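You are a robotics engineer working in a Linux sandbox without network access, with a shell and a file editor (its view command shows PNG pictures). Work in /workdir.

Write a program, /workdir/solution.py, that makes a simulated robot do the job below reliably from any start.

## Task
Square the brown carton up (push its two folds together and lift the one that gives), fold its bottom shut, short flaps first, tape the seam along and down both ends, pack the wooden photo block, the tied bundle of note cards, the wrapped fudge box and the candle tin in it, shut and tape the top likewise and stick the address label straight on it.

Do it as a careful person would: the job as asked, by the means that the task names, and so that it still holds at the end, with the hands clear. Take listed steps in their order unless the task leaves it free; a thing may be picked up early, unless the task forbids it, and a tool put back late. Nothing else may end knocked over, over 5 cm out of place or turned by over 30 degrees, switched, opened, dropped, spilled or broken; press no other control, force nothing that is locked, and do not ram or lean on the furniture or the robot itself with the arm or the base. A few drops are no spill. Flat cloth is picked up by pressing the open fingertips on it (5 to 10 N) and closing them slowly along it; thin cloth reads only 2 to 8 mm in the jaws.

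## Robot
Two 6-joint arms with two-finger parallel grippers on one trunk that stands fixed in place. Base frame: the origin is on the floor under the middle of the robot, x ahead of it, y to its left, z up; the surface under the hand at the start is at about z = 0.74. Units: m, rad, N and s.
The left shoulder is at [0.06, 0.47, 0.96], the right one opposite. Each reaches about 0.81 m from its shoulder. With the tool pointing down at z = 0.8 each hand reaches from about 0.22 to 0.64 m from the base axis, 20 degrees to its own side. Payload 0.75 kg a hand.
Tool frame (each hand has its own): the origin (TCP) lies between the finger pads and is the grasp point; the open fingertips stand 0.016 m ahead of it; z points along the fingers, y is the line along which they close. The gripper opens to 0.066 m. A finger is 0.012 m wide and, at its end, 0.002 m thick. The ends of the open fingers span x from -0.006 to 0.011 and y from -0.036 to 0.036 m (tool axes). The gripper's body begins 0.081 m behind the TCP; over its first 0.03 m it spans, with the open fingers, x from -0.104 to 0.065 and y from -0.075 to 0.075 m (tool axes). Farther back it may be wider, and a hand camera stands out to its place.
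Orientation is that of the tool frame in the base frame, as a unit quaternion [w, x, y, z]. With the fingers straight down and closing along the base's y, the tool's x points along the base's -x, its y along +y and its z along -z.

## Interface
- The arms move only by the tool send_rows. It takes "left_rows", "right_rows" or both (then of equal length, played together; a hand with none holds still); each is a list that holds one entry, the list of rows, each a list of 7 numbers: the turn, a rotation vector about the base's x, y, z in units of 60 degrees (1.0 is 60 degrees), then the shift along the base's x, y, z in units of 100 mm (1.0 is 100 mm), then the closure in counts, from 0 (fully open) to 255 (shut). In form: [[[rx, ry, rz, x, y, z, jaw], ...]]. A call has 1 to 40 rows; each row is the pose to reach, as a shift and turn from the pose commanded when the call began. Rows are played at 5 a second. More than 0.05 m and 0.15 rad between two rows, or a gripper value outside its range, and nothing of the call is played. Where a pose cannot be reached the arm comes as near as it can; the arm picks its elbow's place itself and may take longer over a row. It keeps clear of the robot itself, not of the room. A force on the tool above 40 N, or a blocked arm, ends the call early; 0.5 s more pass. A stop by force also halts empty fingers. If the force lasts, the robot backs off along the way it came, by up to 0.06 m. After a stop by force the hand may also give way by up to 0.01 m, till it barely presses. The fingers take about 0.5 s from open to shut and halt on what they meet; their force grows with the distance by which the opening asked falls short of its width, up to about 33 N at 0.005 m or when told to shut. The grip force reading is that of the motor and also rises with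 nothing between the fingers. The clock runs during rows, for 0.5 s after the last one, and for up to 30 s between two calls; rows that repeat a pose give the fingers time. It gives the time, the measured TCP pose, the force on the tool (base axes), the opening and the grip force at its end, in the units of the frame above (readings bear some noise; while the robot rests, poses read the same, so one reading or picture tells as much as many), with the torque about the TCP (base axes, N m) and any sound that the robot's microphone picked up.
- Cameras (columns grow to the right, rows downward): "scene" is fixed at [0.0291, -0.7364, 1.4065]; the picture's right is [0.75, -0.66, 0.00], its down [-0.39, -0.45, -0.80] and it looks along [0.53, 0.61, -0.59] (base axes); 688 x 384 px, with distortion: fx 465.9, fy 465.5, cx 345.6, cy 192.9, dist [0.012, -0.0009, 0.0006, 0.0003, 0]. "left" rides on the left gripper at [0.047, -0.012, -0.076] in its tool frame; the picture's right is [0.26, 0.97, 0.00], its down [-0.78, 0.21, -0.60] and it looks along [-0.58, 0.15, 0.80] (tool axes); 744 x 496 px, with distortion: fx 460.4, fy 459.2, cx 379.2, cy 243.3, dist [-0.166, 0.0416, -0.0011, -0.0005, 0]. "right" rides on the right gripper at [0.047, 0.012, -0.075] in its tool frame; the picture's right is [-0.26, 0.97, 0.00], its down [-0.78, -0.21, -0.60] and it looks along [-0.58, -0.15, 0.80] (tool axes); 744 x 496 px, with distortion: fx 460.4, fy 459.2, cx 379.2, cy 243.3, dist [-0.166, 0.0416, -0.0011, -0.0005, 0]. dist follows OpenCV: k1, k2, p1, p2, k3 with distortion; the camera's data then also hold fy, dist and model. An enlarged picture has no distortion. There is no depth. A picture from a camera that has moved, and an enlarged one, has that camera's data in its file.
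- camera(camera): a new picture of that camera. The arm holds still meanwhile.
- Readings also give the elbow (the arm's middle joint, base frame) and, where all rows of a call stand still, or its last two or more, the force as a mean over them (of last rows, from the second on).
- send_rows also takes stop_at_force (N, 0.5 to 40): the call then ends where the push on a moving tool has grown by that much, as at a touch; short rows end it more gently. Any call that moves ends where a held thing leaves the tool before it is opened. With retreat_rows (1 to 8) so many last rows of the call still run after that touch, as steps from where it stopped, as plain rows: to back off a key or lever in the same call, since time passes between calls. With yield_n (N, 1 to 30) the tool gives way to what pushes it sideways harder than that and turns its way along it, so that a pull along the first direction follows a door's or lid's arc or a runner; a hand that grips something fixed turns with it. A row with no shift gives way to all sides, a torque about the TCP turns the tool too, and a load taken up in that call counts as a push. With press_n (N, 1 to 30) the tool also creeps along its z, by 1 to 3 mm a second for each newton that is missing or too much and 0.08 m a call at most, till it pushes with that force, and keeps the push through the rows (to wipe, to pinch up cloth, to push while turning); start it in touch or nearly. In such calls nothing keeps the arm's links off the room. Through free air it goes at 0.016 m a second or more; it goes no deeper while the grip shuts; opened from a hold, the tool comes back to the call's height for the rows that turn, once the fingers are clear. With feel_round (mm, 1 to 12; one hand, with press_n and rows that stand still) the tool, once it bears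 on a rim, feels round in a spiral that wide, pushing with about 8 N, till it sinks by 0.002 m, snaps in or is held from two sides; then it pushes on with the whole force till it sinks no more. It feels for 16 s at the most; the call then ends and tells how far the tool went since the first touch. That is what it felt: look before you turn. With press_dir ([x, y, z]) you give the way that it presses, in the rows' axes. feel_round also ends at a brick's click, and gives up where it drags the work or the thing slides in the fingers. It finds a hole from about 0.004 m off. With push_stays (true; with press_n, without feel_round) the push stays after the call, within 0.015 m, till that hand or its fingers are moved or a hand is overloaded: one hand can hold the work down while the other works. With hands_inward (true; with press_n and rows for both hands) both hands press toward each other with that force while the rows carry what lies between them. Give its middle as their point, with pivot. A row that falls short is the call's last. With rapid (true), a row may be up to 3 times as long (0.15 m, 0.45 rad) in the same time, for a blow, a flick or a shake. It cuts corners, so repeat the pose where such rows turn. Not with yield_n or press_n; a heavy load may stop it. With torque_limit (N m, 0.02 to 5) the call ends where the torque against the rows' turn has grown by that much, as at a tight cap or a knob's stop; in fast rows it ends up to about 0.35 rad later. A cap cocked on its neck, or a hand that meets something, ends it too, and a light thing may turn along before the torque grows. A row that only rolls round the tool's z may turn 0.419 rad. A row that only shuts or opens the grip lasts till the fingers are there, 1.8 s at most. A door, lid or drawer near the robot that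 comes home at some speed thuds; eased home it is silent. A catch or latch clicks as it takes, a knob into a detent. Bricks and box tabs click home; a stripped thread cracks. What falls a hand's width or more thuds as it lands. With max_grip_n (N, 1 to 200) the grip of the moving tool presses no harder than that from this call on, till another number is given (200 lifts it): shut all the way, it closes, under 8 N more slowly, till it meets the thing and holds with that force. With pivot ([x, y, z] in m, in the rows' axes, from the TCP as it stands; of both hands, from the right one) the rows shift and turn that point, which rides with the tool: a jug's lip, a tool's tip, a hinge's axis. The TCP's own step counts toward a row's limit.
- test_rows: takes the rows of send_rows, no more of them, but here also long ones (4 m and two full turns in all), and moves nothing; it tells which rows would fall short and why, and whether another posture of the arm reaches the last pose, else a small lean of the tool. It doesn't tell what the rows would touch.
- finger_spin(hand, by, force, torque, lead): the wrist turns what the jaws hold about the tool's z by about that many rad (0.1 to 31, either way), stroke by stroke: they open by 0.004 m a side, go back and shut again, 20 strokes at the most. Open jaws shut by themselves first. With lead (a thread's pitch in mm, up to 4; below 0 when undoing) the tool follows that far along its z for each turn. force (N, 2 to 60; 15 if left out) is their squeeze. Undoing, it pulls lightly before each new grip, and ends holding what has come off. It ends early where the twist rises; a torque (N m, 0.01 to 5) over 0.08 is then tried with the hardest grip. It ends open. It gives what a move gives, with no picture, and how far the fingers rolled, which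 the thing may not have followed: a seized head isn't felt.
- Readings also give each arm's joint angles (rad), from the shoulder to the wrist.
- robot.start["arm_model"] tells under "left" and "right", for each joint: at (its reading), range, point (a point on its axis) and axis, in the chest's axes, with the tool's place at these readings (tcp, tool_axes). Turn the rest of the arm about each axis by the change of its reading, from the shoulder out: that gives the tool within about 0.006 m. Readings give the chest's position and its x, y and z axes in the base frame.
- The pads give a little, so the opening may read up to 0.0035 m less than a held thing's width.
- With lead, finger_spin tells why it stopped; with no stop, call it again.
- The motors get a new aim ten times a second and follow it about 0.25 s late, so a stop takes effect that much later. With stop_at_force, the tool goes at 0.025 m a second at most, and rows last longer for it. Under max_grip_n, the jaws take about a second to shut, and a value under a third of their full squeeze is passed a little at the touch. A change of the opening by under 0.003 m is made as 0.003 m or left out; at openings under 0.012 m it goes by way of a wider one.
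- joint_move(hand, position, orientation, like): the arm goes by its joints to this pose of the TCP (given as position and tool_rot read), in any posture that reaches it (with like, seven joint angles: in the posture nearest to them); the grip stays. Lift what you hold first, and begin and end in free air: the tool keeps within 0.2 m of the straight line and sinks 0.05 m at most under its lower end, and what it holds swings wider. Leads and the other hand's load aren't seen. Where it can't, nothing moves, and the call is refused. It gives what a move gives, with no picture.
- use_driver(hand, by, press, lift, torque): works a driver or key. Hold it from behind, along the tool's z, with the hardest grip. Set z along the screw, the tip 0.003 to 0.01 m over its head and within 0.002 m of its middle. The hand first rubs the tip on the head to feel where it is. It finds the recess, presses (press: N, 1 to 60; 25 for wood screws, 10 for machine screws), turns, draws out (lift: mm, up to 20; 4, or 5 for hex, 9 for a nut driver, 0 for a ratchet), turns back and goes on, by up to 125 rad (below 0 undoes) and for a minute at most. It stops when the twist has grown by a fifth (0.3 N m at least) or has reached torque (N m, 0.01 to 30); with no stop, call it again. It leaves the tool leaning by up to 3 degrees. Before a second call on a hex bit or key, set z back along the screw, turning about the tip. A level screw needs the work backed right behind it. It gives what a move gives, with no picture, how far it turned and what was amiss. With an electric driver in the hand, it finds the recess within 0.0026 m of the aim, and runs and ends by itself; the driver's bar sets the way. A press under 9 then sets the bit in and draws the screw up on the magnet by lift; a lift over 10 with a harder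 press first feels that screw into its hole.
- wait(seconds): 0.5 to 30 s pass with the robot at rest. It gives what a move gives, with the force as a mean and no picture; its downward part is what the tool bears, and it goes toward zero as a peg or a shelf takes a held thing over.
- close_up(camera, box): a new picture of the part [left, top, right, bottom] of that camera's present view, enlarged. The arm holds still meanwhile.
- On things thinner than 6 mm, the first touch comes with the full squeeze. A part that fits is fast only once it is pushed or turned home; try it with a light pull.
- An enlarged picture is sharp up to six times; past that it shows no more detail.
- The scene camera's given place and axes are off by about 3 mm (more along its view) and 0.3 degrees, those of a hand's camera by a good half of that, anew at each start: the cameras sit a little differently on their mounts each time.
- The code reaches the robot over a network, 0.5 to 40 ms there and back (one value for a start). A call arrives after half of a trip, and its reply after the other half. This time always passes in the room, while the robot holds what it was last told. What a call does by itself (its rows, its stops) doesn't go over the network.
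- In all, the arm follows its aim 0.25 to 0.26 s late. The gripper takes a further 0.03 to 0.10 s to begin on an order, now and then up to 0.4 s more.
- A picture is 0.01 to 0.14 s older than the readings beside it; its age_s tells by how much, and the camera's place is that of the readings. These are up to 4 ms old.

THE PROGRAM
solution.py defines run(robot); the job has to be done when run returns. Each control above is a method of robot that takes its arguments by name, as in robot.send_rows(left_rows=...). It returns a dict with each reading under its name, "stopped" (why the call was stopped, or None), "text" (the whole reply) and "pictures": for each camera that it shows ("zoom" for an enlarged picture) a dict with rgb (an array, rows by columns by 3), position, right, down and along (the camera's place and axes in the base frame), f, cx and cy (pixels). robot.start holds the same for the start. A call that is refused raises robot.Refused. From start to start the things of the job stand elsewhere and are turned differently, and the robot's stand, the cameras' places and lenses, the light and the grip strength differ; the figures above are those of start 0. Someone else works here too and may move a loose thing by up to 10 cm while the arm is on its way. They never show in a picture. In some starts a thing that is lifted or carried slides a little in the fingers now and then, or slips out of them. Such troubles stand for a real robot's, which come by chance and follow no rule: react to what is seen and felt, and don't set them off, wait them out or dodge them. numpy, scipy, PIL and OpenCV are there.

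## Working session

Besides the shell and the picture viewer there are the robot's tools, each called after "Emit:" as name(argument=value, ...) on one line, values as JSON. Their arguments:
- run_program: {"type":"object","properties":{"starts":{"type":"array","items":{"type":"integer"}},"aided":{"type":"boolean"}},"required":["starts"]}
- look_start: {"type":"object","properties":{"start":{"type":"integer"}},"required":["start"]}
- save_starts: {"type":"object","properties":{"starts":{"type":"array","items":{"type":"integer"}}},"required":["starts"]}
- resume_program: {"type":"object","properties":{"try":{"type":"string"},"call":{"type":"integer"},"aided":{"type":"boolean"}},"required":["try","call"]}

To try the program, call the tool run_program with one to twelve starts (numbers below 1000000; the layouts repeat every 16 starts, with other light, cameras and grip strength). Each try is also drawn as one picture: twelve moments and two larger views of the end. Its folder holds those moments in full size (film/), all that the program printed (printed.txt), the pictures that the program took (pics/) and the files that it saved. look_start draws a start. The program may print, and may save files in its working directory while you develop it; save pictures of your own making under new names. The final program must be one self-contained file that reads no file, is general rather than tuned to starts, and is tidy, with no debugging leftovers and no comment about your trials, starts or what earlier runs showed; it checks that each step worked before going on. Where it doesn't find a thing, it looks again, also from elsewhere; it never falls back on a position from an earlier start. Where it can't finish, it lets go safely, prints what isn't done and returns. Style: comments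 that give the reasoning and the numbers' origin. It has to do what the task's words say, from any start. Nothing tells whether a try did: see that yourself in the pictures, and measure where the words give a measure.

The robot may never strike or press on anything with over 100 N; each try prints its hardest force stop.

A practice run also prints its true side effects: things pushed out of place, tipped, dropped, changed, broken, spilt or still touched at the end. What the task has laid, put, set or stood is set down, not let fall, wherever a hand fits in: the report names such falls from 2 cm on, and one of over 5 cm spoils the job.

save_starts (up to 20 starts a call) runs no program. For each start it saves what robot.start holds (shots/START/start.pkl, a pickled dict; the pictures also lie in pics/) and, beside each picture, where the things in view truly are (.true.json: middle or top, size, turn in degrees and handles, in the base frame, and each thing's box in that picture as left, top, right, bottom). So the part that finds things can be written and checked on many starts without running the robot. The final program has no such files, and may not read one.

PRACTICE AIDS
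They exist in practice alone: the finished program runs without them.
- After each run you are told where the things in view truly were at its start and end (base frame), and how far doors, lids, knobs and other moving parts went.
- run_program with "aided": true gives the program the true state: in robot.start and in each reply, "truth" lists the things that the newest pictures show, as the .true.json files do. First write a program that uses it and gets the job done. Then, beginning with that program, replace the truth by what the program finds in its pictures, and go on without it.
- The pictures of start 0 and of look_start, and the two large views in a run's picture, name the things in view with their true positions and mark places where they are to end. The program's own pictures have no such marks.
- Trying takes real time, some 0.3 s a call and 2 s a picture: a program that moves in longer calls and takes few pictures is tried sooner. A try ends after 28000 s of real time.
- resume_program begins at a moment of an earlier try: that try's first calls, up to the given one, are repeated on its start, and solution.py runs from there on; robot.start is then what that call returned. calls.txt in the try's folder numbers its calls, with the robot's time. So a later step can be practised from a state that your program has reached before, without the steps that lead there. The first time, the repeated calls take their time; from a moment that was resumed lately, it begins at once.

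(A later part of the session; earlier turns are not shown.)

```bash
cd /workdir && cat src/g_things.py; sed -n '1,400p' runs/101_start76/out.txt | awk -F'[][]' '$2>=135 && $2<=225' | cut -c1-200 | head -60
```

```text
def patch(x0, x1, y0, y1, z, n=5, m=5):
    """An even grid of points on a level rectangle."""
    return np.array([(x, y, z) for x in np.linspace(x0, x1, n) for y in np.linspace(y0, y1, m)])


def ring(x, y, radius, z, n=16):
    return np.array([vec(x, y, z) + radius * heading(a) for a in np.arange(n) * 2 * math.pi / n])


def outline(a, b, z, n=6):
    """Points round a level rectangle with the half sizes a and b."""
    return np.array([p for s in (-1, 1) for t in np.linspace(-1, 1, 2 * n + 1)[1::2]
                     for p in ((s * a, t * b, z), (t * a, s * b, z))])


class Thing:
    """Something rigid on the table. `parts` and `spots` are in its own axes, with the origin on the table."""

    def __init__(self, name, parts, spots, yaws, grid, least, details=(), clutter=()):
        self.name, self.parts, self.spots, self.yaws, self.grid = name, parts, spots, yaws, grid
        self.least = least  # the edge support and the colour score from which it counts as seen
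        self.details = list(details)  # spots that are worth a test only near the thing
        self.clutter = list(clutter)  # parts that stand in the way but show no clean edges
        self.place = None  # x, y, yaw; None while it isn't known to lie on the table
        self.fallen = False  # it has slipped from the fingers, and its place is only a guess

    @property
    def T(self):
        return on_table(*self.place)

    @property
    def middle(self):
        return np.mean([part.T[:3, 3] for part in self.parts], axis=0)

    @property
    def solids(self):
        return put(self.parts + self.clutter, self.T)

    def moved(self, T):
        """The same thing in another posture or at another level."""
        other = copy.copy(self)
        other.parts, other.clutter = put(self.parts, T), put(self.clutter, T)
        other.spots, other.details = ([(paint, weight, apply(T, p)) for paint, weight, p in spots]
                                      for spots in (self.spots, self.details))
        return other

    def fit(self, pictures, place, reach):
        turn = 0.1 if self.yaws[1] > self.yaws[0] else 1e-4
        return Fit(pictures, lambda p: put(self.parts, on_table(*p)), place, (0.01, 0.01, turn), reach)

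    def check(self, pictures, place, reach=0.006):
        """Whether the pictures show the thing at about this place; if so, its exact place is noted."""
        fit = self.fit(pictures, place, reach)
        return self.accept(fit, colour_match(pictures, self.spots, fit.p[None])[0])

    def accept(self, fit, colour):
        seen = fit.support > self.least[0] and colour > self.least[1]
        if seen:
            self.place = fit.p
        return seen

    def find(self, pictures, low, high):
        """The same for anywhere between two corners."""
        step, turn = self.grid
        place = search(pictures, self.spots, (*low, self.yaws[0]), (*high, self.yaws[1]), (step, step, turn))
        if self.details:
            place = search(pictures, self.spots + self.details, (*place[:2] - 0.02, self.yaws[0]),
                           (*place[:2] + 0.02, self.yaws[1]), (0.004, 0.004, 9 * DEG))
        return self.check(pictures, place, step / 4)


class Ware(Thing):
    """A thing to pack; its x runs across its narrow side. Without a length it is round."""

    def __init__(self, name, width, length, height, paint, least):
        self.width, self.height, self.round = width, height, length is None
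        self.grip_level = height - (0.012 if height < 0.03 else 0.014)
        a, b = width / 2, (length or width) / 2
        self.bay = block(-a - 0.018, a + 0.018, -0.015, 0.015, 0, height)  # with the room that the fingers need
        if self.round:
            part, yaws, details = drum(0, 0, a, 0, height), (0, 0), [("edge", 1, ring(0, 0, a, height))]
            spots = [(paint, 1, ring(0, 0, 0.65 * a, height, 10)), (paint, -0.5, ring(0, 0, a + 0.012, height, 10))]
        else:
            part, yaws = block(-a, a, -b, b, 0, height), (-90 * DEG, 90 * DEG)
            spots = [(paint, 1, patch(-0.6 * a, 0.6 * a, -0.7 * b, 0.7 * b, height, 2, 4)),
                     (paint, -0.5, outline(a + 0.012, b + 0.012, height, 2))]
            details = [("edge", 1.5, outline(a, b, height)), ("edge", -0.7, outline(a + 0.009, b + 0.009, height / 2))]
        super().__init__(name, [part], spots, yaws, (0.012, 60 * DEG), (0.63, least), details)

    def fit(self, pictures, place, reach):
        """Print on it may pass for an edge, and a long side for a short one, so a poor fit is tried from round about."""
        fit = super().fit(pictures, place, reach)
        for step in (0.014, 0.007):
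            if fit.support < 0.8:
                guesses = [fit.p + step * heading(fit.p[2] + way * DEG) + turn * DEG * Z
                           for way in range(0, 360, 90) for turn in ([0] if self.round else [0, 90])]
                fit = max([fit] + [Thing.fit(self, pictures, guess, 0.004) for guess in guesses], key=lambda f: f.support)
        return fit


def wares():
    """In the order of packing. Only a part of the photo is of one colour."""
    return [Ware("photo block", 0.054, 0.076, 0.024, "photo", 0.04), Ware("note cards", 0.052, 0.074, 0.020, "mint", 0.3),
            Ware("fudge box", 0.050, 0.068, 0.034, "pink", 0.3), Ware("candle tin", 0.052, None, 0.035, "purple", 0.3)]


def flat_carton():
    """Its x runs from the left fold to the right one; the bottom flaps lie toward -y, the robot's side."""
    spots = [("card", 1, np.r_[outline(0.155, 0.105, 0.006, 4), patch(-0.08, 0.08, -0.04, 0.04, 0.006, 2, 2)]),
             ("card", -1, outline(0.185, 0.133, 0.004, 4))]
    parts = [block(-0.171, 0.171, -0.048, 0.048, 0, 0.007), block(-0.169, 0.169, -0.119, 0.119, 0, 0.0069)]
    return Thing("flat carton", parts, spots, (-140 * DEG, -40 * DEG), (0.025, 12 * DEG), (0.38, 0.4))


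GUN_AXIS = 0.029  # height of the lying gun's middle plane


def tape_gun():
    """The origin is under the roller, x points from the handle to the roller, y to the side of the tape roll."""
    parts = [block(-0.294, -0.167, 0.021, 0.042, 0.012, 0.046), drum(-0.1055, 0.060, 0.054, 0.005, 0.054),
             drum(0, 0, 0.012, 0.004, 0.054)]
    spots = [("red", 1, ring(-0.1055, 0.060, 0.025, 0.055, 8)), ("orange", 1, ring(-0.1055, 0.060, 0.046, 0.054, 10)),
             ("red", 1, patch(-0.285, -0.175, 0.028, 0.035, 0.046, 6, 2)),
             ("red", -0.5, patch(-0.285, -0.175, 0.0, 0.063, 0.03, 4, 2))]
    return Thing("tape gun", parts, spots, (-180 * DEG, 180 * DEG), (0.016, 10 * DEG), (0.55, 1.8),
                 clutter=[block(-0.18, 0.0, 0.0, 0.06, 0, 0.054)])


LABEL_LEVEL = 0.075


def address_label():
    """The label on its feeder; x runs along it, from the end that stands out."""
    z = LABEL_LEVEL
    rim = np.r_[patch(-0.01, 0.075, -0.049, 0.049, z, 5, 2), patch(0.072, 0.072, -0.03, 0.03, z, 1, 4)]
    inner = patch(-0.045, 0.045, -0.03, 0.03, z, 5, 3)
    spots = [("light", 1, inner), ("light", -1, rim), ("slate", 1, rim), ("slate", -0.5, inner)]
    details = [("edge", 1, outline(0.057, 0.038, z)), ("light", 1, outline(0.054, 0.035, z))]
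    return Thing("address label", [block(-0.057, 0.057, -0.038, 0.038, z - 0.0004, z)], spots, (-60 * DEG, 60 * DEG),
                 (0.012, 12 * DEG), (0.52, 0.6), details, [block(-0.034, 0.086, -0.06, 0.06, 0, z - 0.001)])


def stuck_label(z, yaw):
    """The label on a box's top at this height: it hides the colours of card and tape, which show all round it."""
    inner, around = patch(-0.05, 0.05, -0.032, 0.032, z, 6, 5), outline(0.064, 0.045, z)
    spots = [(paint, weight, p) for paint in ("card", "orange") for weight, p in ((-1, inner), (1, around))]
    return Thing("stuck label", [block(-0.057, 0.057, -0.038, 0.038, z, z + 0.0004)], spots, (yaw - 0.6, yaw + 0.6),
                 (0.012, 12 * DEG), (0.45, 0.4))


def straight_edge(pictures, low, high, span, across):
    """Find a long straight edge at the table's level that crosses the axis `across` (0 or 1) between low and high.

    Gives where it crosses, in the middle of the span.
    """
    places, along = np.arange(low, high, 0.002), np.linspace(*span, 14)
    slopes = np.arange(-4, 4.1, 0.5) * DEG
    points = np.zeros((len(slopes), len(places), len(along), 3)) + TABLE
    points[..., across] = places[:, None] + slopes[:, None, None] * (along - along.mean())
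    points[..., 1 - across] = along
    step, count = 0, 0
    for picture in pictures:
        (a, seen_a), (b, seen_b) = (picture.pixels(points + s * 0.003 * np.eye(3)[across]) for s in (-1, 1))
        seen = seen_a & seen_b & (sample(picture.paint("card"), b if across == 0 else a) < 0.3)
        step = step + np.clip(sample(picture.light, b) - sample(picture.light, a), -0.25, 0.25) * seen
        count = count + seen
    score = step.sum(2) / (count.sum(2) + 10) * (1 if across == 0 else -1)
    return places[np.unravel_index(score.argmax(), score.shape)[1]], score.max() / 0.25


CARD = 0.0035  # the card's thickness
LONG, WIDE = 0.1 + CARD / 2, 0.07 + CARD / 2  # from the box's middle to the middle planes of its walls
FLAP = 0.07
FOOT = block(-LONG, LONG, -WIDE, WIDE, 0, 0.01)
RIM_BOTTOM_UP, RIM_UPRIGHT = 0.167, 0.098  # height of the long flaps' creases; the short ones' lie 4 mm lower


class Box:
    """The squared carton, standing. Its x runs along the seam, toward the robot's right."""

    name = "box"

    def __init__(self, place, rim, flaps=(0, 0, 0, 0)):
        self.place, self.rim = vec(*place), rim
        self.taped = False
        self.corner = 90 * DEG  # angle from the long walls to the short ones
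        self.flaps = vec(*flaps) * DEG  # inward angles of the upper flaps at -x, +x (short) and -y, +y (long)

    @property
    def T(self):
        return on_table(*self.place)

    @property
    def top(self):
        return self.rim + CARD / 2

    @property
    def to_fold(self):
        """The angle from its x to the diagonal through the two edges that were the flat carton's folds."""
        return math.atan2(WIDE * math.sin(self.corner), LONG + WIDE * math.cos(self.corner))

    @property
    def state(self):
        return np.r_[self.place, self.corner, self.flaps]

    @property
    def parts(self):
        return self.model(np.r_[0, 0, 0, self.state[3:]], 0)

    @property
    def solids(self):
        return self.model(self.state)

    def model(self, p, level=TABLE):
        """The four walls, then their flaps. Taped shut, it is one block and the tape, which is 0.048 m wide."""
        if self.taped:
            u, v = LONG + CARD / 2, WIDE + CARD / 2
            parts = [block(-u, u, -v, v, 0, self.top), block(-u, u, -0.024, 0.024, self.top - 0.06, self.top)]
            return put(parts, pose((p[0], p[1], level), rot_z(p[2])))
        u, v = X * LONG, heading(p[3]) * WIDE
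        walls, flaps = [], []
        for middle, along, hinge, angle in zip((-u, u, -v, v), (-v, v, u, -u), self.rim - vec(4, 4, 0, 0) / 1e3, p[4:]):
            F = pose((p[0], p[1], level), rot_z(p[2])) @ pose(middle + Z * hinge, rot_z(math.atan2(along[1], along[0])))
            half = np.linalg.norm(along)
            walls.append(block(-half, half, -CARD / 2, CARD / 2, -hinge, 0).moved(F))
            flaps.append(block(CARD - half, half - CARD, -CARD / 2, CARD / 2, 0, FLAP).moved(F @ pose(R=rot_x(-angle))))
        return walls + flaps

    def fit(self, pictures, within, loose):
        """The best fit up to `within` from where the box is thought to be; the flaps in `loose` may stand anyhow."""
        spread = np.r_[0.01, 0.01, 0.1, 0.1, [0.15 if k in loose else 0.05 for k in range(4)]]
        spots = [("card", 1, np.concatenate([part.grown(-0.004).skin(0.05)[::2] for part in self.parts]))]
        span = vec(within, within, 0.15 + 3 * within)
        place = search(pictures, spots, self.place - span, self.place + span, (0.014, 0.014, 0.12))
        guesses = [self.state, np.r_[place, self.state[3:]]]
        if within > 0.05:  # then it may also be turned, or out of square about a diagonal that stays
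            guesses += [guesses[1] + np.r_[0, 0, turn - 0.4 * shear, shear, 0, 0, 0, 0] for turn in (-0.5, -0.25, 0, 0.25, 0.5)
                        for shear in ([0] if self.taped else [-0.9, -0.6, -0.3, 0, 0.3])]
        fits = [Fit(pictures, self.model, guess, spread, 0.008) for guess in guesses]
        best = max(fits, key=lambda fit: fit.support)
        if best.support < 0.7:  # most of its edges fit as well if it is shifted along the seam
            fits += [Fit(pictures, self.model, best.p + np.r_[far * heading(best.p[2]), np.zeros(5)], spread, 0.008)
                     for far in (-0.06, -0.04, -0.02, 0.02, 0.04, 0.06)]
        state = max(fits, key=lambda fit: fit.support).p
        for k in () if self.taped else loose:
            tries = [np.r_[state[:4 + k], a, state[5 + k:]] for a in np.arange(-90, 111, 4) * DEG]
            # Print and other creases give any angle marks of about 0.5, so only what lies above that counts.
            state = max(tries, key=lambda p: (edge_marks(pictures, self.model(p), 0.0025, [4 + k]) - 0.6).sum() -
                        abs(p[4 + k] - self.flaps[k]))
        return max(fits + [Fit(pictures, self.model, state, spread, 0.004)], key=lambda fit: fit.support)

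    def find(self, pictures, within, loose=()):
        """Whether the box shows; if so, its state is noted. With loose flaps, the tape may have failed to hold them."""
        fit = self.fit(pictures, within, loose)
        if self.taped and loose:
            sprung = Box(self.place, self.rim, (90, 90, 50, 50)).fit(pictures, within, loose)
            if sprung.support > fit.support and sprung.p[6:].min() < 75 * DEG:
                fit, self.taped = sprung, False
        return self.accept(fit)

    def accept(self, fit):
        seen = fit.support > 0.58
        if seen:
            self.place, self.corner, self.flaps = fit.p[:3], fit.p[3], fit.p[4:]
        return seen
[137]   left holds note cards w=0.0515
[149]   saw fudge box [ 0.405  0.219 90.419] sup 0.91 col 0.86 err [-0.1  3.5] 0.4 @see_wares<clear_table<steps
[149]   saw candle tin [ 0.489  0.22  90.   ] sup 0.72 col 0.53 err [11.2  7.2] 63.0 @see_wares<clear_table<steps
[149]   saw photo block [ 0.573  0.217 88.702] sup 0.85 col 0.37 err [-0.1  4.8] -0.3 @see_wares<clear_table<steps
[149]   saw note cards [ 0.299  0.216 90.305] sup 0.87 col 0.84 err [0.3 3.3] 0.3 @see_wares<clear_table<steps
[151] spy  [   0.394   -0.214 -107.   ] lw=2
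[153]   saw flat carton [   0.418   -0.291 -105.599] sup 0.57 col 0.82 @confirm<see_flat<drag_flat
[160]   NOT flat carton [  0.373  -0.28  -90.744] sup 0.13 col 0.32 @confirm<see_flat<drag_flat
[160]   saw flat carton [  0.386  -0.278 -96.129] sup 0.55 col 0.74 @find<confirm<see_flat
[160] RETRY: the flat carton keeps moving
[162]   saw fudge box [ 0.405  0.219 90.281] sup 0.91 col 0.86 err [0.5 3.9] 0.3 @see_wares<open_carton<square_up
[162]   saw candle tin [ 0.476  0.221 90.   ] sup 0.70 col 0.86 err [-1.7  8.1] 63.0 @see_wares<open_carton<square_up
[162]   saw photo block [ 0.574  0.217 88.64 ] sup 0.84 col 0.37 err [0.5 4.8] -0.4 @see_wares<open_carton<square_up
[162]   saw note cards [ 0.3    0.217 89.99 ] sup 0.87 col 0.83 err [0.8 4. ] -0.0 @see_wares<open_carton<square_up
[166]   saw flat carton [  0.385  -0.278 -95.635] sup 0.52 col 0.74 @confirm<see_flat<drag_flat
[172]   NOT flat carton [  0.367  -0.28  -89.097] sup 0.29 col 0.31 @confirm<see_flat<drag_flat
[172]   saw flat carton [  0.386  -0.277 -95.8  ] sup 0.55 col 0.74 @find<confirm<see_flat
[172] RETRY: the flat carton keeps moving
[174]   saw fudge box [ 0.405  0.219 90.306] sup 0.91 col 0.86 err [0.1 3.9] 0.3 @see_wares<open_carton<square_up
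[174]   saw candle tin [ 0.489  0.22  90.   ] sup 0.69 col 0.52 err [11.2  7.3] 63.0 @see_wares<open_carton<square_up
[174]   saw photo block [ 0.573  0.217 88.793] sup 0.84 col 0.37 err [-0.1  4.9] -0.2 @see_wares<open_carton<square_up
[174]   saw note cards [ 0.3    0.217 89.972] sup 0.87 col 0.83 err [0.5 4.2] -0.0 @see_wares<open_carton<square_up
[178]   saw flat carton [  0.384  -0.278 -95.585] sup 0.53 col 0.74 @confirm<see_flat<drag_flat
[184]   NOT flat carton [  0.367  -0.279 -88.882] sup 0.28 col 0.29 @confirm<see_flat<drag_flat
[184]   saw flat carton [  0.386  -0.276 -94.687] sup 0.55 col 0.74 @find<confirm<see_flat
[184] RETRY: the flat carton keeps moving
[186]   saw fudge box [ 0.405  0.218 90.191] sup 0.91 col 0.86 err [-0.1  3.5] 0.2 @see_wares<open_carton<square_up
[186]   saw candle tin [ 0.489  0.22  90.   ] sup 0.71 col 0.52 err [10.7  7.2] 63.0 @see_wares<open_carton<square_up
[186]   saw photo block [ 0.572  0.216 88.805] sup 0.84 col 0.37 err [-0.6  4.3] -0.2 @see_wares<open_carton<square_up
[186]   saw note cards [ 0.299  0.217 90.16 ] sup 0.87 col 0.84 err [0.4 3.8] 0.2 @see_wares<open_carton<square_up
[190]   saw flat carton [  0.385  -0.278 -94.527] sup 0.52 col 0.73 @confirm<see_flat<drag_flat
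[196]   NOT flat carton [  0.367  -0.277 -88.944] sup 0.28 col 0.23 @confirm<see_flat<drag_flat
[196]   saw flat carton [  0.387  -0.276 -94.336] sup 0.54 col 0.74 @find<confirm<see_flat
[196] RETRY: the flat carton keeps moving
[198]   saw fudge box [ 0.405  0.219 90.192] sup 0.91 col 0.86 err [-0.3  3.6] 0.2 @see_wares<open_carton<square_up
[198]   saw candle tin [ 0.489  0.22  90.   ] sup 0.71 col 0.53 err [10.9  6.9] 63.0 @see_wares<open_carton<square_up
[198]   saw photo block [ 0.572  0.217 88.835] sup 0.84 col 0.37 err [-0.7  4.6] -0.2 @see_wares<open_carton<square_up
[198]   saw note cards [ 0.299  0.217 90.06 ] sup 0.87 col 0.82 err [0.2 3.7] 0.1 @see_wares<open_carton<square_up
[202]   saw flat carton [  0.385  -0.276 -94.061] sup 0.53 col 0.72 @confirm<see_flat<drag_flat
[208]   NOT flat carton [  0.367  -0.279 -88.492] sup 0.27 col 0.30 @confirm<see_flat<drag_flat
[208]   saw flat carton [  0.386  -0.276 -94.013] sup 0.55 col 0.74 @find<confirm<see_flat
[208] RETRY: the flat carton keeps moving
[210]   saw fudge box [ 0.405  0.218 90.008] sup 0.91 col 0.84 err [0.  3.3] 0.0 @see_wares<open_carton<square_up
[210]   saw candle tin [ 0.474  0.217 90.   ] sup 0.72 col 0.87 err [-4.5  4.3] 63.0 @see_wares<open_carton<square_up
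[210]   saw photo block [ 0.573  0.216 88.78 ] sup 0.84 col 0.38 err [0.1 3.8] -0.2 @see_wares<open_carton<square_up
[210]   saw note cards [ 0.299  0.217 89.958] sup 0.87 col 0.78 err [0.4 3.7] -0.0 @see_wares<open_carton<square_up
[214]   saw flat carton [  0.384  -0.276 -93.738] sup 0.51 col 0.72 @confirm<see_flat<drag_flat
[220]   NOT flat carton [  0.383  -0.278 -92.981] sup 0.36 col 0.74 @confirm<see_flat<drag_flat
[220]   saw flat carton [  0.385  -0.276 -93.674] sup 0.54 col 0.74 @find<confirm<see_flat
```

```bash
cd /workdir && cat src/j_carton.py
```

```text
PUSH_LINE = -0.02  # the folds are pushed here, a little toward the bottom flaps, so that the hands end high enough
HOOK = vec(0, -OPEN / 2, TIP)  # the open right hand works with this fingertip


def at_left_fold(x, z):
    return hand_at((x, PUSH_LINE, z), -30, 0, -X)


def at_right_fold(x, z):
    """The lean lifts the other finger 19 mm, clear of the carton."""
    return hand_at((x, PUSH_LINE, z), 17, 0, -X) @ pose((0, OPEN / 2, 0))


def diagonal(corner):
    """The distance between the two folds when the walls meet at this angle (degrees)."""
    return math.sqrt(0.2 ** 2 + 0.14 ** 2 + 2 * 0.2 * 0.14 * math.cos(corner * DEG))


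def by_the_folds(stance, extra=0.005, hook=OPEN / 2):
    """Both tool poses that hold the open carton between the fingertips, by its two folds.

    A stance is: the corner's angle; the middle's x, y, z; the diagonal's yaw and slope; the roll about it; how far
    each hand leans off it within the carton's section; how far both lean along the folds. Angles are in degrees.
    """
    corner, x, y, z, *angles = stance
    yaw, slope, roll, lean_left, lean_right, rise = np.multiply(angles, DEG)
    M = pose((x, y, z), rot_z(yaw) @ rot_y(-slope) @ rot_x(-roll))
    half = (diagonal(corner) + extra) / 2
    left, right = (M @ at_tip(side * half * X, rot_y(-side * lean) @ rot_z(-side * rise) @ aim(-side * X, side * Z))
                   for side, lean in ((-1, lean_left), (1, lean_right)))
    return left, right @ pose((0, hook, 0))


OVERBENT = 133  # held at this angle, the corners spring back to a little over square


def standing(corner, x, y, yaw, height=0.0):
    """The stance with the carton standing on its top flaps, or that much higher."""
    return vec(corner, x, y, TABLE + 0.118 - PUSH_LINE + height, yaw, 0, 90, 0, 0, 8)


def standing_up(spot):
    """The stances from just off the table to upright above it.

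    Only its own spring keeps the carton between the fingertips. That fades while the creases rest, so they are bent
    on all the way. It stays just over the table, where it can't roll, until the hands are end-on to its folds.
    """
    x, y, yaw = spot[0], spot[1] + 0.02, spot[3] / DEG
    return [vec(62, x, y, TABLE + 0.092, -90, 0, 0, 50, 45, 0), vec(76, x, y, TABLE + 0.108, -90, 0, 0, 14, 14, 0),
            vec(80, x, y, TABLE + 0.195, -90, 0, 20, 8, 8, 0), standing(86, x, y, -90, 0.057), standing(92, x, y, yaw, 0.04)]


def box_in_stance(stance):
    box = Box((0, 0, 0), RIM_BOTTOM_UP)
    box.corner = stance[0] * DEG
    box.place = vec(stance[1], stance[2], stance[4] * DEG - box.to_fold)
    return box


def squaring_sweep(bench, spot):
    F, stances = on_table(*spot[:3]), standing_up(spot)
    stances += [standing(corner, *stances[-1][[1, 2, 4]]) for corner in (OVERBENT, 65)]
    pairs = [(F @ at_left_fold(-0.184, 0), F @ at_right_fold(0.184, 0)),
             (F @ at_left_fold(-0.17, 0), F @ at_right_fold(0.11, 0.115))]
    pairs += [by_the_folds(a + (b - a) * s) for a, b in zip(stances, stances[1:]) for s in (0, 0.5, 1)]
    hands = [hand for left, right in pairs for hand in (Hand(bench.left, left), Hand(bench.right, right, OPEN))]
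    return Sweep(hands, put(bench.flat.parts, F) + bench.solids(map(box_in_stance, stances[-2:])))


def choose_flat_spot(bench):
    """x, y and yaw of the flat carton, and the yaw of its diagonal once it stands."""
    options = [(2 * abs(x - bench.front - 0.13) + (y + 0.3) + abs(turn) / 200 + abs(yaw + 75) / 300, (x, y, (turn - 90) * DEG, yaw * DEG))
               for x in bench.front + vec(0.11, 0.13, 0.15, 0.17) for y in np.arange(-0.3, -0.04, 0.02)
               for turn in (-10, 0, 10) for yaw in (-85, -75, -65)]
    return choose(options, lambda spot: squaring_sweep(bench, spot).merit(bench.fixtures()), "squaring the carton")


def see_flat(bench):
    middle = bench.flat.T[:3, 3]
    bench.confirm(bench.flat, bench.view([bench.right], bench.flat, middle, vec(-0.25, -0.1, 1), 0.38))


def drag_flat(bench):
    """Press the open fingertips on the flat carton, which gapes to 0.011 m, and draw it to where both hands get at it."""
    flat, arm, place = bench.flat, bench.right, bench.spots["flat"][:3]
    if not is_at(flat, place):
        holds = [(lean / 100, [Hand(arm, hand_at((0, 0, 0.0105), 0, -lean, closing), OPEN)])
                 for lean in (0, 10, 20) for closing in (X, -X)]
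        (hand,), stations = plan_shove(bench, flat, place, holds)
        bench.park(bench.left)
        see_flat(bench)
        bench.travel(arm, shifted(flat.T @ hand.T, 0.04 * Z), jaw=OPEN)
        arm.push = -13 * Z
        bench.go(arm, flat.T @ hand.T, step=0.01)
        shove(bench, flat, [hand], stations)
        arm.push = np.zeros(3)
        bench.shift(arm, 0.05 * Z)
    see_flat(bench)
    if not is_at(flat, place, 1.5):
        raise Failed("the flat carton doesn't follow the fingers")


def lift_fold(bench):
    """Push the folds together. The right one gives: it is led up along its arc till the walls stand at 55 degrees."""
    left, right, F = bench.left, bench.right, bench.flat.T
    bench.travel(left, F @ at_left_fold(-0.182, 0.06), jaw=SHUT)
    bench.travel(right, F @ at_right_fold(0.182, 0.06), jaw=OPEN)
    bench.both(F @ at_left_fold(-0.182, 0.001), F @ at_right_fold(0.182, 0.005), step=0.01)
    # Only a push on the upper of the two layers lifts the fold, so the height is felt right here.
    bench.feel(right, -Z)
    level = apply(right.pose, HOOK)[2] - TABLE + 0.0078
    bench.go(right, F @ at_right_fold(0.182, level + 0.008), step=0.008)
    bench.go(right, F @ at_right_fold(0.182, level), step=0.008)
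    bench.settle(right, within=0.0005)
    bench.both(F @ at_left_fold(-0.172, 0.001), F @ at_right_fold(0.168, level), step=0.004)
    right.push_at = HOOK
    left.push, right.push = F[:3, :3] @ vec(22, 0, -2), F[:3, :3] @ vec(-22, 0, 0)
    bench.both(left.goal, right.goal)
    crease = apply(inv(F), left.tip)[0] + 0.2015  # between the long wall, which stays down, and the one that rises
    for start, end, force in ((2, 10, 22), (10, 20, 14), (20, 35, 8), (35, 55, 3)):
        middle = (start + end) / 2 * DEG
        right.push = -force * F[:3, :3] @ vec(math.cos(middle), 0, math.sin(middle))
        left.push = F[:3, :3] @ vec(force * math.cos(middle), 0, -2)
        arc = [F @ at_right_fold(crease + 0.138 * math.cos(a), CARD + 0.138 * math.sin(a))
               for a in np.linspace(start, end, (end - start) // 3 + 1)[1:] * DEG]
        bench.play({left: [left.goal], right: arc})
    left.push = right.push = np.zeros(3)


def change_stance(bench, a, b, hands, steps=14):
    """hands(stance) gives both tool poses."""
    pairs = [hands(a + (b - a) * s) for s in np.linspace(0, 1, steps + 1)[1:]]
    bench.play(dict(zip(bench.arms, zip(*pairs))))


def overbend(bench, stance, hands, clear):
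    """Squeeze the standing carton along its diagonal, let the creases yield, and go back to the angle `clear`."""
    bent = np.r_[OVERBENT, stance[1:]]
    change_stance(bench, stance, bent, hands)
    bench.call("wait", seconds=6)
    change_stance(bench, bent, np.r_[clear, stance[1:]], hands)
    bench.both(*(shifted(arm.goal, 0.15 * Z) for arm in bench.arms))


def open_carton(bench):
    """Open the carton, stand it bottom up and bend its corners."""
    left, right, spot = bench.left, bench.right, bench.spots["flat"]
    make_room(bench, squaring_sweep(bench, spot))
    bench.attempt(drag_flat)
    lift_fold(bench)
    a, b = left.tip, apply(right.pose, HOOK)
    way = unit(b - a)
    hands = functools.partial(by_the_folds, extra=np.linalg.norm(b - a) - diagonal(55))
    slope = math.asin(way[2]) / DEG
    stances = [vec(55, *(a + b) / 2, math.atan2(way[1], way[0]) / DEG, slope, 0, 60 + slope, 73 - slope, 0)]
    stances += standing_up(spot)
    for a, b in zip(stances, stances[1:]):
        change_stance(bench, a, b, hands)
    # The carton may have slid down between the fingertips, so the hands sink only until it stands.
    stance, free = stances[-1], left.lag[2] + right.lag[2]
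    for _ in range(5):
        stance = stance + np.r_[2, 0, 0, -0.008, np.zeros(6)]
        bench.both(*hands(stance))
        if left.lag[2] + right.lag[2] - free > 0.011:
            break
    overbend(bench, stance, hands, 65)
    right.push_at = vec(0, 0, TIP)
    lying, bench.flat.place, bench.box = bench.flat.place, None, box_in_stance(np.r_[92, stance[1:]])
    try:
        bench.see_box(0.04)
    except Failed:
        bench.flat.place, bench.box = lying, None
        raise


def astride(stance):
    """Both hands end-on to the folds, with a fingertip 0.01 m to either side. A sharper edge goes deeper between them."""
    return by_the_folds(stance, -2 * np.interp(stance[0], (45, 90, OVERBENT), (0.016, 0.005, -0.0015)), 0)


def true_up(bench):
    """Bend the corners again unless they stand a little over square; they creep back by some 3 degrees more."""
    box = bench.box
    if box.corner < 91 * DEG:
        stance = standing(box.corner / DEG, *box.place[:2], (box.place[2] + box.to_fold) / DEG)
        outside = [T @ pose(-0.025 * Z) for T in astride(stance)]
        for arm, T in zip(bench.arms, outside):
            bench.travel(arm, shifted(T, 0.05 * Z), jaw=0.02)
        bench.both(*outside)
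        bench.settle(*bench.arms)
        bench.both(*astride(stance), step=0.008)
        overbend(bench, stance, astride, 55)
        bench.box = box_in_stance(np.r_[92, stance[1:]])
        bench.see_box()
        if bench.box.corner < 89.5 * DEG:
            raise Failed("the carton springs back out of square")


def square_up(bench):
    bench.attempt(open_carton, tries=2)
    bench.attempt(true_up)


def pull_box(bench, place):
    """Pinch the right short flap, which stands up, and slide the box to a place."""
    box, arm = bench.box, bench.right
    if not is_at(box, place):
        slant = box.flaps[1] / DEG
        x, z = beside_flap(LONG, box.rim - 0.004, slant, 0.04, 0)
        holds = [(abs(lean - 10) / 100, [Hand(arm, hand_at((x, 0, z), -slant, -lean, closing), 0.04)])
                 for lean in (0, 10, 20) for closing in (X, -X)]
        (hand,), stations = plan_shove(bench, box, place, holds)
        bench.park(bench.left)
        bench.travel(arm, shifted(box.T @ hand.T, 0.06 * Z), jaw=0.04)
        bench.go(arm, box.T @ hand.T, step=0.015)
        bench.grip(arm, SHUT, max_grip_n=200)
        if 0.0007 < arm.width < 0.007:
            shove(bench, box, [hand], stations)
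        bench.grip(arm, 0.03)
        bench.shift(arm, 0.06 * Z)
        bench.see_box(loose=(0, 1))
    if not is_at(box, place):
        raise Failed("the box doesn't follow the fingers")


# The flaps' angles, and the pushes that their creases take there at 0.05 m out.
SHORT_FOLD = [(0, 6), (16, 8), (33, 8), (50, 9), (67, 9), (84, 8), (98, 7), (110, 6), (122, 6), (134, 6), (145, 6), (155, 6)]
LONG_FOLD = [(-55, 5), (-45, 5), (-33, 6), (-20, 6), (-5, 6), (10, 6), (25, 8), (40, 9), (55, 10), (68, 9), (80, 8), (90, 6)]
SPREADING = [(0, -5), (-13, -7), (-26, -7), (-39, -7), (-52, -7), (-65, -7), (-78, -7), (-90, -6), (-98, -6), (-105, -5)]


def beside_flap(crease, rim, angle, out, off):
    """How far from the box's middle and how high a point lies that is `out` along a flap and `off` outside it."""
    a = angle * DEG
    return crease - out * math.sin(a) + off * math.cos(a), rim + out * math.cos(a) + off * math.sin(a)


def on_short_flap(rim, side, angle):
    """The hands stand upright in the end, with just room for both; the camera is kept off the long flap."""
    x, z = beside_flap(0.098, rim - 0.004, angle, np.interp(angle, (45, 90, 140), (0.056, 0.042, 0.04)), 0.006)
    return hand_at((side * x, 0.015, z), side * np.interp(angle, (0, 90, 130, 150), (40, 30, 16, 8)), -6, -X)


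def on_long_flap(rim, side, angle):
    """The left hand has the far flap. A flap that is spread wide is taken by its edge, with the finger's flank."""
    y, z = beside_flap(0.069, rim, angle, np.interp(angle, (-70, -25), (0.062, 0.055)), np.interp(angle, (-70, -25), (0.018, 0.006)))
    return hand_at((side * np.interp(angle, (50, 90), (0, 0.008)), -side * y, z), side * 35, -side * 33, side * Y)


def in_long_flap(rim, side, angle):
    y, z = beside_flap(0.069, rim, angle, 0.052, -0.006)
    return hand_at((0, -side * y, z), side * np.interp(angle, (-90, 0), (10, 24)), side * np.interp(angle, (-90, 0), (-10, 0)), -side * Y)


OFF_FLAP = pose(-0.07 * Z)  # the hands come and go along their own axes, which lean away from the flaps


def flap_sweep(bench, box, on_flap, angles):
    """The hands come at the first of the angles."""
    hands = [Hand(arm, box.T @ on_flap(box.rim, side, a)) for a in angles for arm, side in zip(bench.arms, (-1, 1))]
    return Sweep(hands + [hand._replace(T=hand.T @ OFF_FLAP) for hand in hands[:2]], box.solids + [FOOT.moved(box.T)])


def turn_flaps(bench, on_flap, outward, start, stages, back):
    """Both hands turn two facing flaps at once, so that the box stays put, and hold them till the creases yield.

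    `outward` points to the right hand's flap; the stages are (angle, push) pairs, a row each. They are played in one
    quick go: an open box that is squeezed end to end for some seconds creeps out of square and slips away.
    """
    B, rim, sides = bench.box.T, bench.box.rim, dict(zip(bench.arms, (-1, 1)))

    def arc(stages):
        paths = {arm: [arm.goal] for arm in sides}
        for (arm, side), (a, _) in itertools.product(sides.items(), stages):
            T = B @ on_flap(rim, side, a)
            paths[arm].append(T if arm.ease(T) > 0 else paths[arm][-1])  # at the end of its reach a hand stays
        paths = {arm: path[1:] for arm, path in paths.items()}
        pushes = {arm: [-push * B[:3, :3] @ (side * outward * math.cos(a * DEG) + Z * math.sin(a * DEG))
                        for a, push in stages] for arm, side in sides.items()}
        bench.play(paths, pushes=pushes)

    for arm, side in sides.items():
        bench.travel(arm, B @ on_flap(rim, side, start) @ OFF_FLAP, jaw=SHUT)
    bench.both(*(B @ on_flap(rim, side, start) for side in sides.values()), step=0.015)
    # Up to where the flaps stand there is nothing to push yet.
    arc([(a, push * np.clip(abs(a - start) / 30 - 0.4, 0, 1)) for a, push in stages if (a - start) * push > 0])
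    bench.call("wait", seconds=6)
    arc([(a, 0) for a in np.linspace(stages[-1][0], back, 11)[1:]])
    bench.both(*(arm.goal @ OFF_FLAP for arm in sides))


def fold_short_flaps(bench):
    """A crease keeps about 0.6 of the angle at which it was held, so the flaps are pushed well into the box."""
    box = bench.box
    turn_flaps(bench, on_short_flap, X, box.flaps[:2].min() / DEG - 16, SHORT_FOLD, 60)
    box.flaps[:2] = 89 * DEG
    bench.see_box(loose=(0, 1))
    if box.flaps[:2].min() < 84 * DEG:
        raise Failed("the short flaps spring back")


def fold_long_flaps(bench):
    """These can't go past flat, so they come back to about 50 degrees: far enough to be pressed shut from above."""
    box = bench.box
    turn_flaps(bench, on_long_flap, -Y, box.flaps[2:].min() / DEG - 15, LONG_FOLD, 30)
    box.flaps[2:] = 50 * DEG
    bench.see_box(loose=(2, 3))
    if box.flaps[2:].min() < 38 * DEG:
        raise Failed("the long flaps spring back")


def spread_long_flaps(bench):
    """The hand's camera and bracket need the room when it reaches to the box's floor."""
    box = bench.box
    pull_box(bench, bench.spots["work"])
    turn_flaps(bench, in_long_flap, -Y, box.flaps[2:].max() / DEG + 12, SPREADING, -30)
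    box.flaps[2:] = -60 * DEG
    bench.see_box(loose=(2, 3))
    if box.flaps[2:].max() > -42 * DEG:
        raise Failed("the long flaps don't stay open")


def clamp(bench, hands, out, push):
    """Close in on the box from opposite sides, the right hand from the direction `out`. All is in the box's axes."""
    B = bench.box.T
    for hand, side in zip(hands, (-1, 1)):
        bench.travel(hand.arm, B @ shifted(hand.T, 0.018 * side * out + 0.05 * Z), jaw=hand.width)
    for off, step in ((0.018, 0.02), (0.004, 0.007)):
        bench.both(*(B @ shifted(hand.T, off * side * out) for hand, side in zip(hands, (-1, 1))), step=step)
    bench.left.push, bench.right.push = push * B[:3, :3] @ out, -push * B[:3, :3] @ out
    bench.both(*(B @ hand.T for hand in hands), step=0.002)


def unclamp(bench):
    out = unit(bench.left.push)
    bench.left.push = bench.right.push = np.zeros(3)
    for d, step in ((0.002 * out, 0.002), (0.016 * out, 0.008)):
        bench.both(shifted(bench.left.goal, -d), shifted(bench.right.goal, d), step=step)
    bench.both(*(shifted(arm.goal, 0.06 * Z) for arm in bench.arms))


def at_corner(box, out, tilt, camera):
    """An open hand that straddles an upright edge of the shut box from the direction `out`, a fingertip on either wall."""
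    between = np.sign(out) * (vec(LONG, WIDE, 0) + CARD / 2 - OPEN / 2 * np.abs(out[[1, 0, 2]]))
    way = -out * math.cos(tilt * DEG) - Z * math.sin(tilt * DEG)
    return at_tip(between + 0.005 * out + (box.top - 0.024) * Z, aim(way, camera * cross(Z, out)))


def corner_holds(bench, box):
    """Pairs (cost, hands) that cage the box by opposite corners, for a finger's back finds no grip on card."""
    return [(abs(60 - tilt) / 100 + (45 - abs(angle)) / 100,
             [Hand(arm, at_corner(box, side * heading(angle * DEG), tilt, camera), OPEN)
              for arm, side, camera in zip(bench.arms, (-1, 1), cameras)])
            for angle in (-45, -30, 30, 45) for tilt in (50, 60, 72) for cameras in itertools.product((-1, 1), repeat=2)]


def slide_box(bench, place):
    """Slide the shut box between both hands."""
    box = bench.box
    for _ in range(4):
        if is_at(box, place):
            return
        hands, stations = plan_stage(bench, box, place, corner_holds(bench, box))
        clamp(bench, hands, -unit(hands[1].T[:3, 2] * (X + Y)), 3)
        shove(bench, box, hands, stations)
        unclamp(bench)
        bench.see_box()
    if not is_at(box, place):
        raise Failed("the box doesn't follow the hands")


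def caging_merit(bench, box):
    return max(Sweep(hand._replace(T=box.T @ hand.T) for hand in hands).merit(bench.fixtures())
               for _, hands in corner_holds(bench, box))


# Turning over: the hands' height, the roll about the line between them, and their tilt, which keeps the brackets
# and then the cameras off the table. The box's corners swing 0.127 m from that line.
TURNING = [(0.105, 0, 8), (0.145, 0, 5), (0.145, 90, 0), (0.145, 180, -5), (0.08, 180, -8), (0.064, 180, -8)]


def turning_hands(place, height, roll, tilt):
    """Both hands with the fingertips end-on against the end walls."""
    M = on_table(*place, height) @ pose(R=rot_x(roll * DEG))
    return [M @ at_tip(side * (LONG + CARD / 2) * X, aim(-vec(side * math.cos(tilt * DEG), 0, math.sin(tilt * DEG)), side * Y))
            for side in (-1, 1)]


def turning_sweep(bench, place):
    B, hands = on_table(*place), []
    for stage in TURNING + [(0.145, 45, 3), (0.145, 135, -3)]:
        for arm, side, T in zip(bench.arms, (-1, 1), turning_hands(place, *stage)):
            hands += [Hand(arm, shifted(T, off * side * B[:3, 0]), OPEN) for off in (0, 0.02)]
    return Sweep(hands, [block(-LONG, LONG, -WIDE - 0.015, WIDE + 0.015, 0, 0.06).moved(B),
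                         block(-LONG, LONG, -0.127, 0.127, 0.06, 0.23).moved(B)])


def turn_over(bench):
    """Take the box between both hands by its end walls, roll it half a turn and set it on its taped bottom."""
    bench.see_wares()
    bench.attempt(slide_box, bench.spots["turn"])
    box = bench.box
    make_room(bench, turning_sweep(bench, box.place))
    # One hand shut and one open make three points, which all bear however the hands are skewed.
    holds = [inv(box.T) @ T for T in turning_hands(box.place, *TURNING[0])]
    clamp(bench, list(map(Hand, bench.arms, holds, (SHUT, OPEN))), X, 11)
    for a, b in zip(TURNING, TURNING[1:]):
        stages = np.linspace(a, b, 15 if a[1] != b[1] else 7)[1:]
        bench.play(dict(zip(bench.arms, zip(*(turning_hands(box.place, *stage) for stage in stages)))))
    bench.box = Box(box.place, RIM_UPRIGHT)
    unclamp(bench)
    bench.see_box(loose=range(4))
```

```bash
cd /workdir && cat src/x_dev.py | head -110; cat lg.py; cat tr.py
```

```text
import pickle, builtins, os, time, traceback, sys
np.set_printoptions(suppress=True,precision=4,linewidth=200)
_LOG=open('out.txt','w')
def print(*a): builtins.print(*a,file=_LOG,flush=True)
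RESUME=None; STOP=99; main=None; SPY=True
_D=None
class _P(pickle.Pickler):
    def persistent_id(s,o): return o.__name__ if isinstance(o,type) and globals().get(o.__name__) is o and o.__module__=='<run_path>' else None
class _U(pickle.Unpickler):
    def persistent_load(s,n): return globals()[n]
def where(n=2):
    f=sys._getframe(1); names=[]
    while f:
        c=f.f_code.co_name
        if c not in('call','play','go','both','shift','grip','swing','look','placed','attempt','where','check','accept','_accept','_baccept','recover','travel','run','picture') and not c.startswith(('<','_')) and f.f_code.co_filename==where.__code__.co_filename: names.append(c)
        f=f.f_back
    return '<'.join(names[:n])
TRUE={'photo block':'wooden photo block','note cards':'tied bundle of note cards','fudge box':'wrapped fudge box','candle tin':'candle tin','tape gun':'red tape gun','address label':'address label'}
def true_place(d,name):
    t=d.truth.get(TRUE.get(name))
    if name=='box':
        t=d.truth.get('brown carton inside')
        return t and vec(*t['top'][:2],t['yaw']*DEG)
    if not t: return None
    T=pose(t['centre'],rot_z(t['yaw']*DEG))
    if name=='tape gun': T=T@pose((0.1455,-0.0475,0))
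    if name=='address label': T=T@pose(R=rot_z(math.pi/2))
    return place_of(T)
def _err(name,p):
    t=true_place(_D,name)
    return '' if t is None else f' err {np.round((p[:2]-t[:2])*1e3,1)} {wrap(p[2]-t[2],math.pi)/DEG:.1f}'
def flapstate(d):
    return ' '.join(''.join(w[0] for w in k[13:].replace(' flap','').split())+f"={t['now']:.0f}" for k,t in sorted(d.truth.items()) if 'now' in t and 'carton' in k and abs(t['now'])>1.5 and k[13:] not in('back wall','right wall'))
_ta,_ba=Thing.accept,Box.accept
def _accept(s,fit,colour):
    ok=_ta(s,fit,colour); print(f'[{_D.n}]   {"saw" if ok else "NOT"} {s.name} {np.round(fit.p*(1,1,1/DEG),3)} sup {fit.support:.2f} col {colour:.2f}{_err(s.name,fit.p)} @{where(3)}'); return ok
def _baccept(s,fit):
    ok=_ba(s,fit); print(f'[{_D.n}]   {"saw" if ok else "NOT"} box {np.round(fit.p[:2],3)} {np.round(fit.p[2:]/DEG)} sup {fit.support:.2f}{_err("box",fit.p)} | {flapstate(_D)} @{where(3)}'); return ok
Thing.accept,Box.accept=_accept,_baccept
class Dev(Bench):
    def __init__(s,robot):
        s.n=0; s.truth={}; s.now={}; s.log=[]; s.last=robot.start; s.mem={}; s.k=0; s.t=0; s.said=None
        Bench.__init__(s,robot); s.note(robot.start)
    def note(s,r):
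        if r.get('truth'): s.now={t['name']:t for t in r['truth']}; s.truth.update(s.now)
    def call(s,name,**kw):
        s.n+=1
        try: r=Bench.call(s,name,**kw)
        except Failed as e: print(f'[{s.n}] REFUSED {name} {e} @{where()}'); raise
        s.last=r; s.note(r)
        ex=[l for l in r['text'].split('\n') if not l.startswith(('left_','right_','chest','time','left joints','right joints','stops so far'))]
        if ex and name not in('camera','close_up'):
            key=(ex[0][:10],where())
            if key!=s.said or 'snap' in ex[0]: print(f'[{s.n}] !',[e[:260] for e in ex],'@',where())
            s.said=key
        if 'time' in r: s.t=r['time']
        s.log.append((s.n,name,where(3),{k:v for k,v in kw.items() if 'rows' not in k},[(a.pose,a.goal,a.force,a.width) for a in s.arms],r.get('truth')))
        return r
    def recover(s,why): print(f'[{s.n}] RETRY: {why}'); Bench.recover(s,why)
    def hold(s,arm,thing,*a): print(f'[{s.n}]   {arm.side} holds {thing.name} w={arm.width}'); Bench.hold(s,arm,thing,*a)
    def placed(s,view,source):
        v=Bench.placed(s,view,source); d=dict(v.__dict__); d['arm']=source and source.side; d['truth']=s.now; d['mount']=source and source.mount
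        d['hands']=[(a.q.copy(),a.width) for a in s.arms]; d['where']=where(3); d['poses']=[a.pose for a in s.arms]
        d['box']=s.box and (s.box.state,s.box.rim); d['grey']=source and s.grey.get(source.side); d['table']=TABLE
        d['rgb']=cv2.imencode('.png',v.rgb)[1]; os.makedirs('views',exist_ok=True); pickle.dump(d,open(f'views/{s.n:04d}.pkl','wb')); return v
    def show(s,a,tag='',F=np.eye(4)):
        e=rotvec(a.pose[:3,:3]@a.goal[:3,:3].T)/DEG
        print(f"[{s.n}] {tag} {a.side[0]} tip={np.round(apply(inv(F),a.tip),4)} lag={np.round(a.lag@F[:3,:3]*1000,1)} rot={np.round(e,1)} F={np.round(a.force@F[:3,:3],1)} w={a.width}")
    def mark(s,name):
        st={k:v for k,v in s.__dict__.items() if k not in('robot','log','last')}
        os.makedirs('marks',exist_ok=True); f=open(f'marks/{name}.pkl','wb'); _P(f).dump(st); f.close(); print('== mark',name,'call',s.n,'t',round(s.t))
    def spy(s,tag=''):
        v=s.look(None); t=true_place(s,'box'); print(f'[{s.n}] spy',tag,t is not None and np.round(t*(1,1,1/DEG),3),flapstate(s)); return v
_sg=see_gun
def see_gun(d):
    _sg(d); print(f'[{d.n}]   gun roller off {np.round((GUN_GRIP-d.right.grasp)[:3,3]*1e3,1)} w={d.right.width}')
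def upgrade(d):
    for old,new in zip(d.wares+[d.flat,d.gun,d.label],wares()+[flat_carton(),tape_gun(),address_label()]):
        place=old.place; old.__dict__.update(new.__dict__); old.place=place
def steps(d,stop=99):
    acts=[a for _,acts in STEPS for a in acts]
    while d.k<min(stop,len(acts)):
        t0=time.process_time(); a=acts[d.k]; a(d); d.k+=1
        if a is plan_spots: print('   ',{k:np.round(np.multiply(v,(1,1,1/DEG,1/DEG)[:len(v)]),3).tolist() for k,v in d.spots.items()},d.front,d.edge)
        if SPY and d.k>3: d.spy()
        print(f'   {a.__name__} done, cpu {time.process_time()-t0:.0f}'); d.mark(d.k)
def run(robot):
    global _D
    if RESUME:
        c=[_U(open(f'/workdir/runs/{r}/marks/{m}.pkl','rb')).load() for r,m in (RESUME if isinstance(RESUME,list) else [RESUME])]
        d=Dev.__new__(Dev); d.__dict__.update(min(c,key=lambda st:abs(st['t']-robot.start.get('time',0))+1e3*np.linalg.norm(st['left'].read[:3,3]-robot.start.get('left_position',0)))); d.robot=robot; d.log=[]; d.last=robot.start; d.said=None
        if d.box and not hasattr(d.box,'taped'): d.box.taped=False
        upgrade(d)
    else: d=Dev(robot)
    _D=d
    try:
        if main: main(d,d.left,d.right)
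        else: steps(d,STOP)
        print('END')
    except Exception as e: print(f'[{d.n}] FAILED',repr(e),[f'{f.name}:{f.lineno}' for f in traceback.extract_tb(e.__traceback__)][2:])
    finally: pickle.dump(d.log,open('log.pkl','wb'))
def turned(T, axis, angle, about):
    R = rot(axis, angle)
    return pose(about + R @ (T[:3, 3] - about), R @ T[:3, :3])
# print the log of a run: lg.py run from to [l|r] [x y yaw]
from lib import *
run=sys.argv[1] if sys.argv[1]!='-' else last(); a,b=int(sys.argv[2]),int(sys.argv[3]); sides=sys.argv[4] if len(sys.argv)>4 else 'lr'
B=np.eye(4) if len(sys.argv)<8 else on_table(float(sys.argv[5]),float(sys.argv[6]),float(sys.argv[7])*DEG)
for n,name,w,kw,arms,tr in pickle.load(open(f'runs/{run}/log.pkl','rb')):
    if a<=n<=b:
        print(n,name[:4],w.split('<')[0],*[f"| {s} {np.round(apply(inv(B),tip_of(P))*1e3).astype(int)} lag {np.round((P-G)[:3,3]@B[:3,:3]*1e3).astype(int)} r{gap(P,G)[1]/DEG:.1f} F{np.round(F@B[:3,:3]).astype(int)} w{wd*1e3:.0f}" for s,(P,G,F,wd) in zip('lr',arms) if s in sides])
# truth of named carton parts per call: tr.py run from to
from lib import *
run=sys.argv[1]; a,b=int(sys.argv[2]),int(sys.argv[3]); names=sys.argv[4:] or ['brown carton','brown carton back wall']
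for n,name,w,kw,arms,tr in pickle.load(open(f'runs/{run}/log.pkl','rb')):
    T={t['name']:t for t in tr or []}
    if a<=n<=b and T:
        print(n,w.split('<')[0][:10],*[f"| {k[13:] or k} {np.round(np.array(T[k].get('centre',T[k].get('top')))*1e3).astype(int)} {T[k].get('yaw','')} {T[k].get('now','')}" for k in names if k in T])
```

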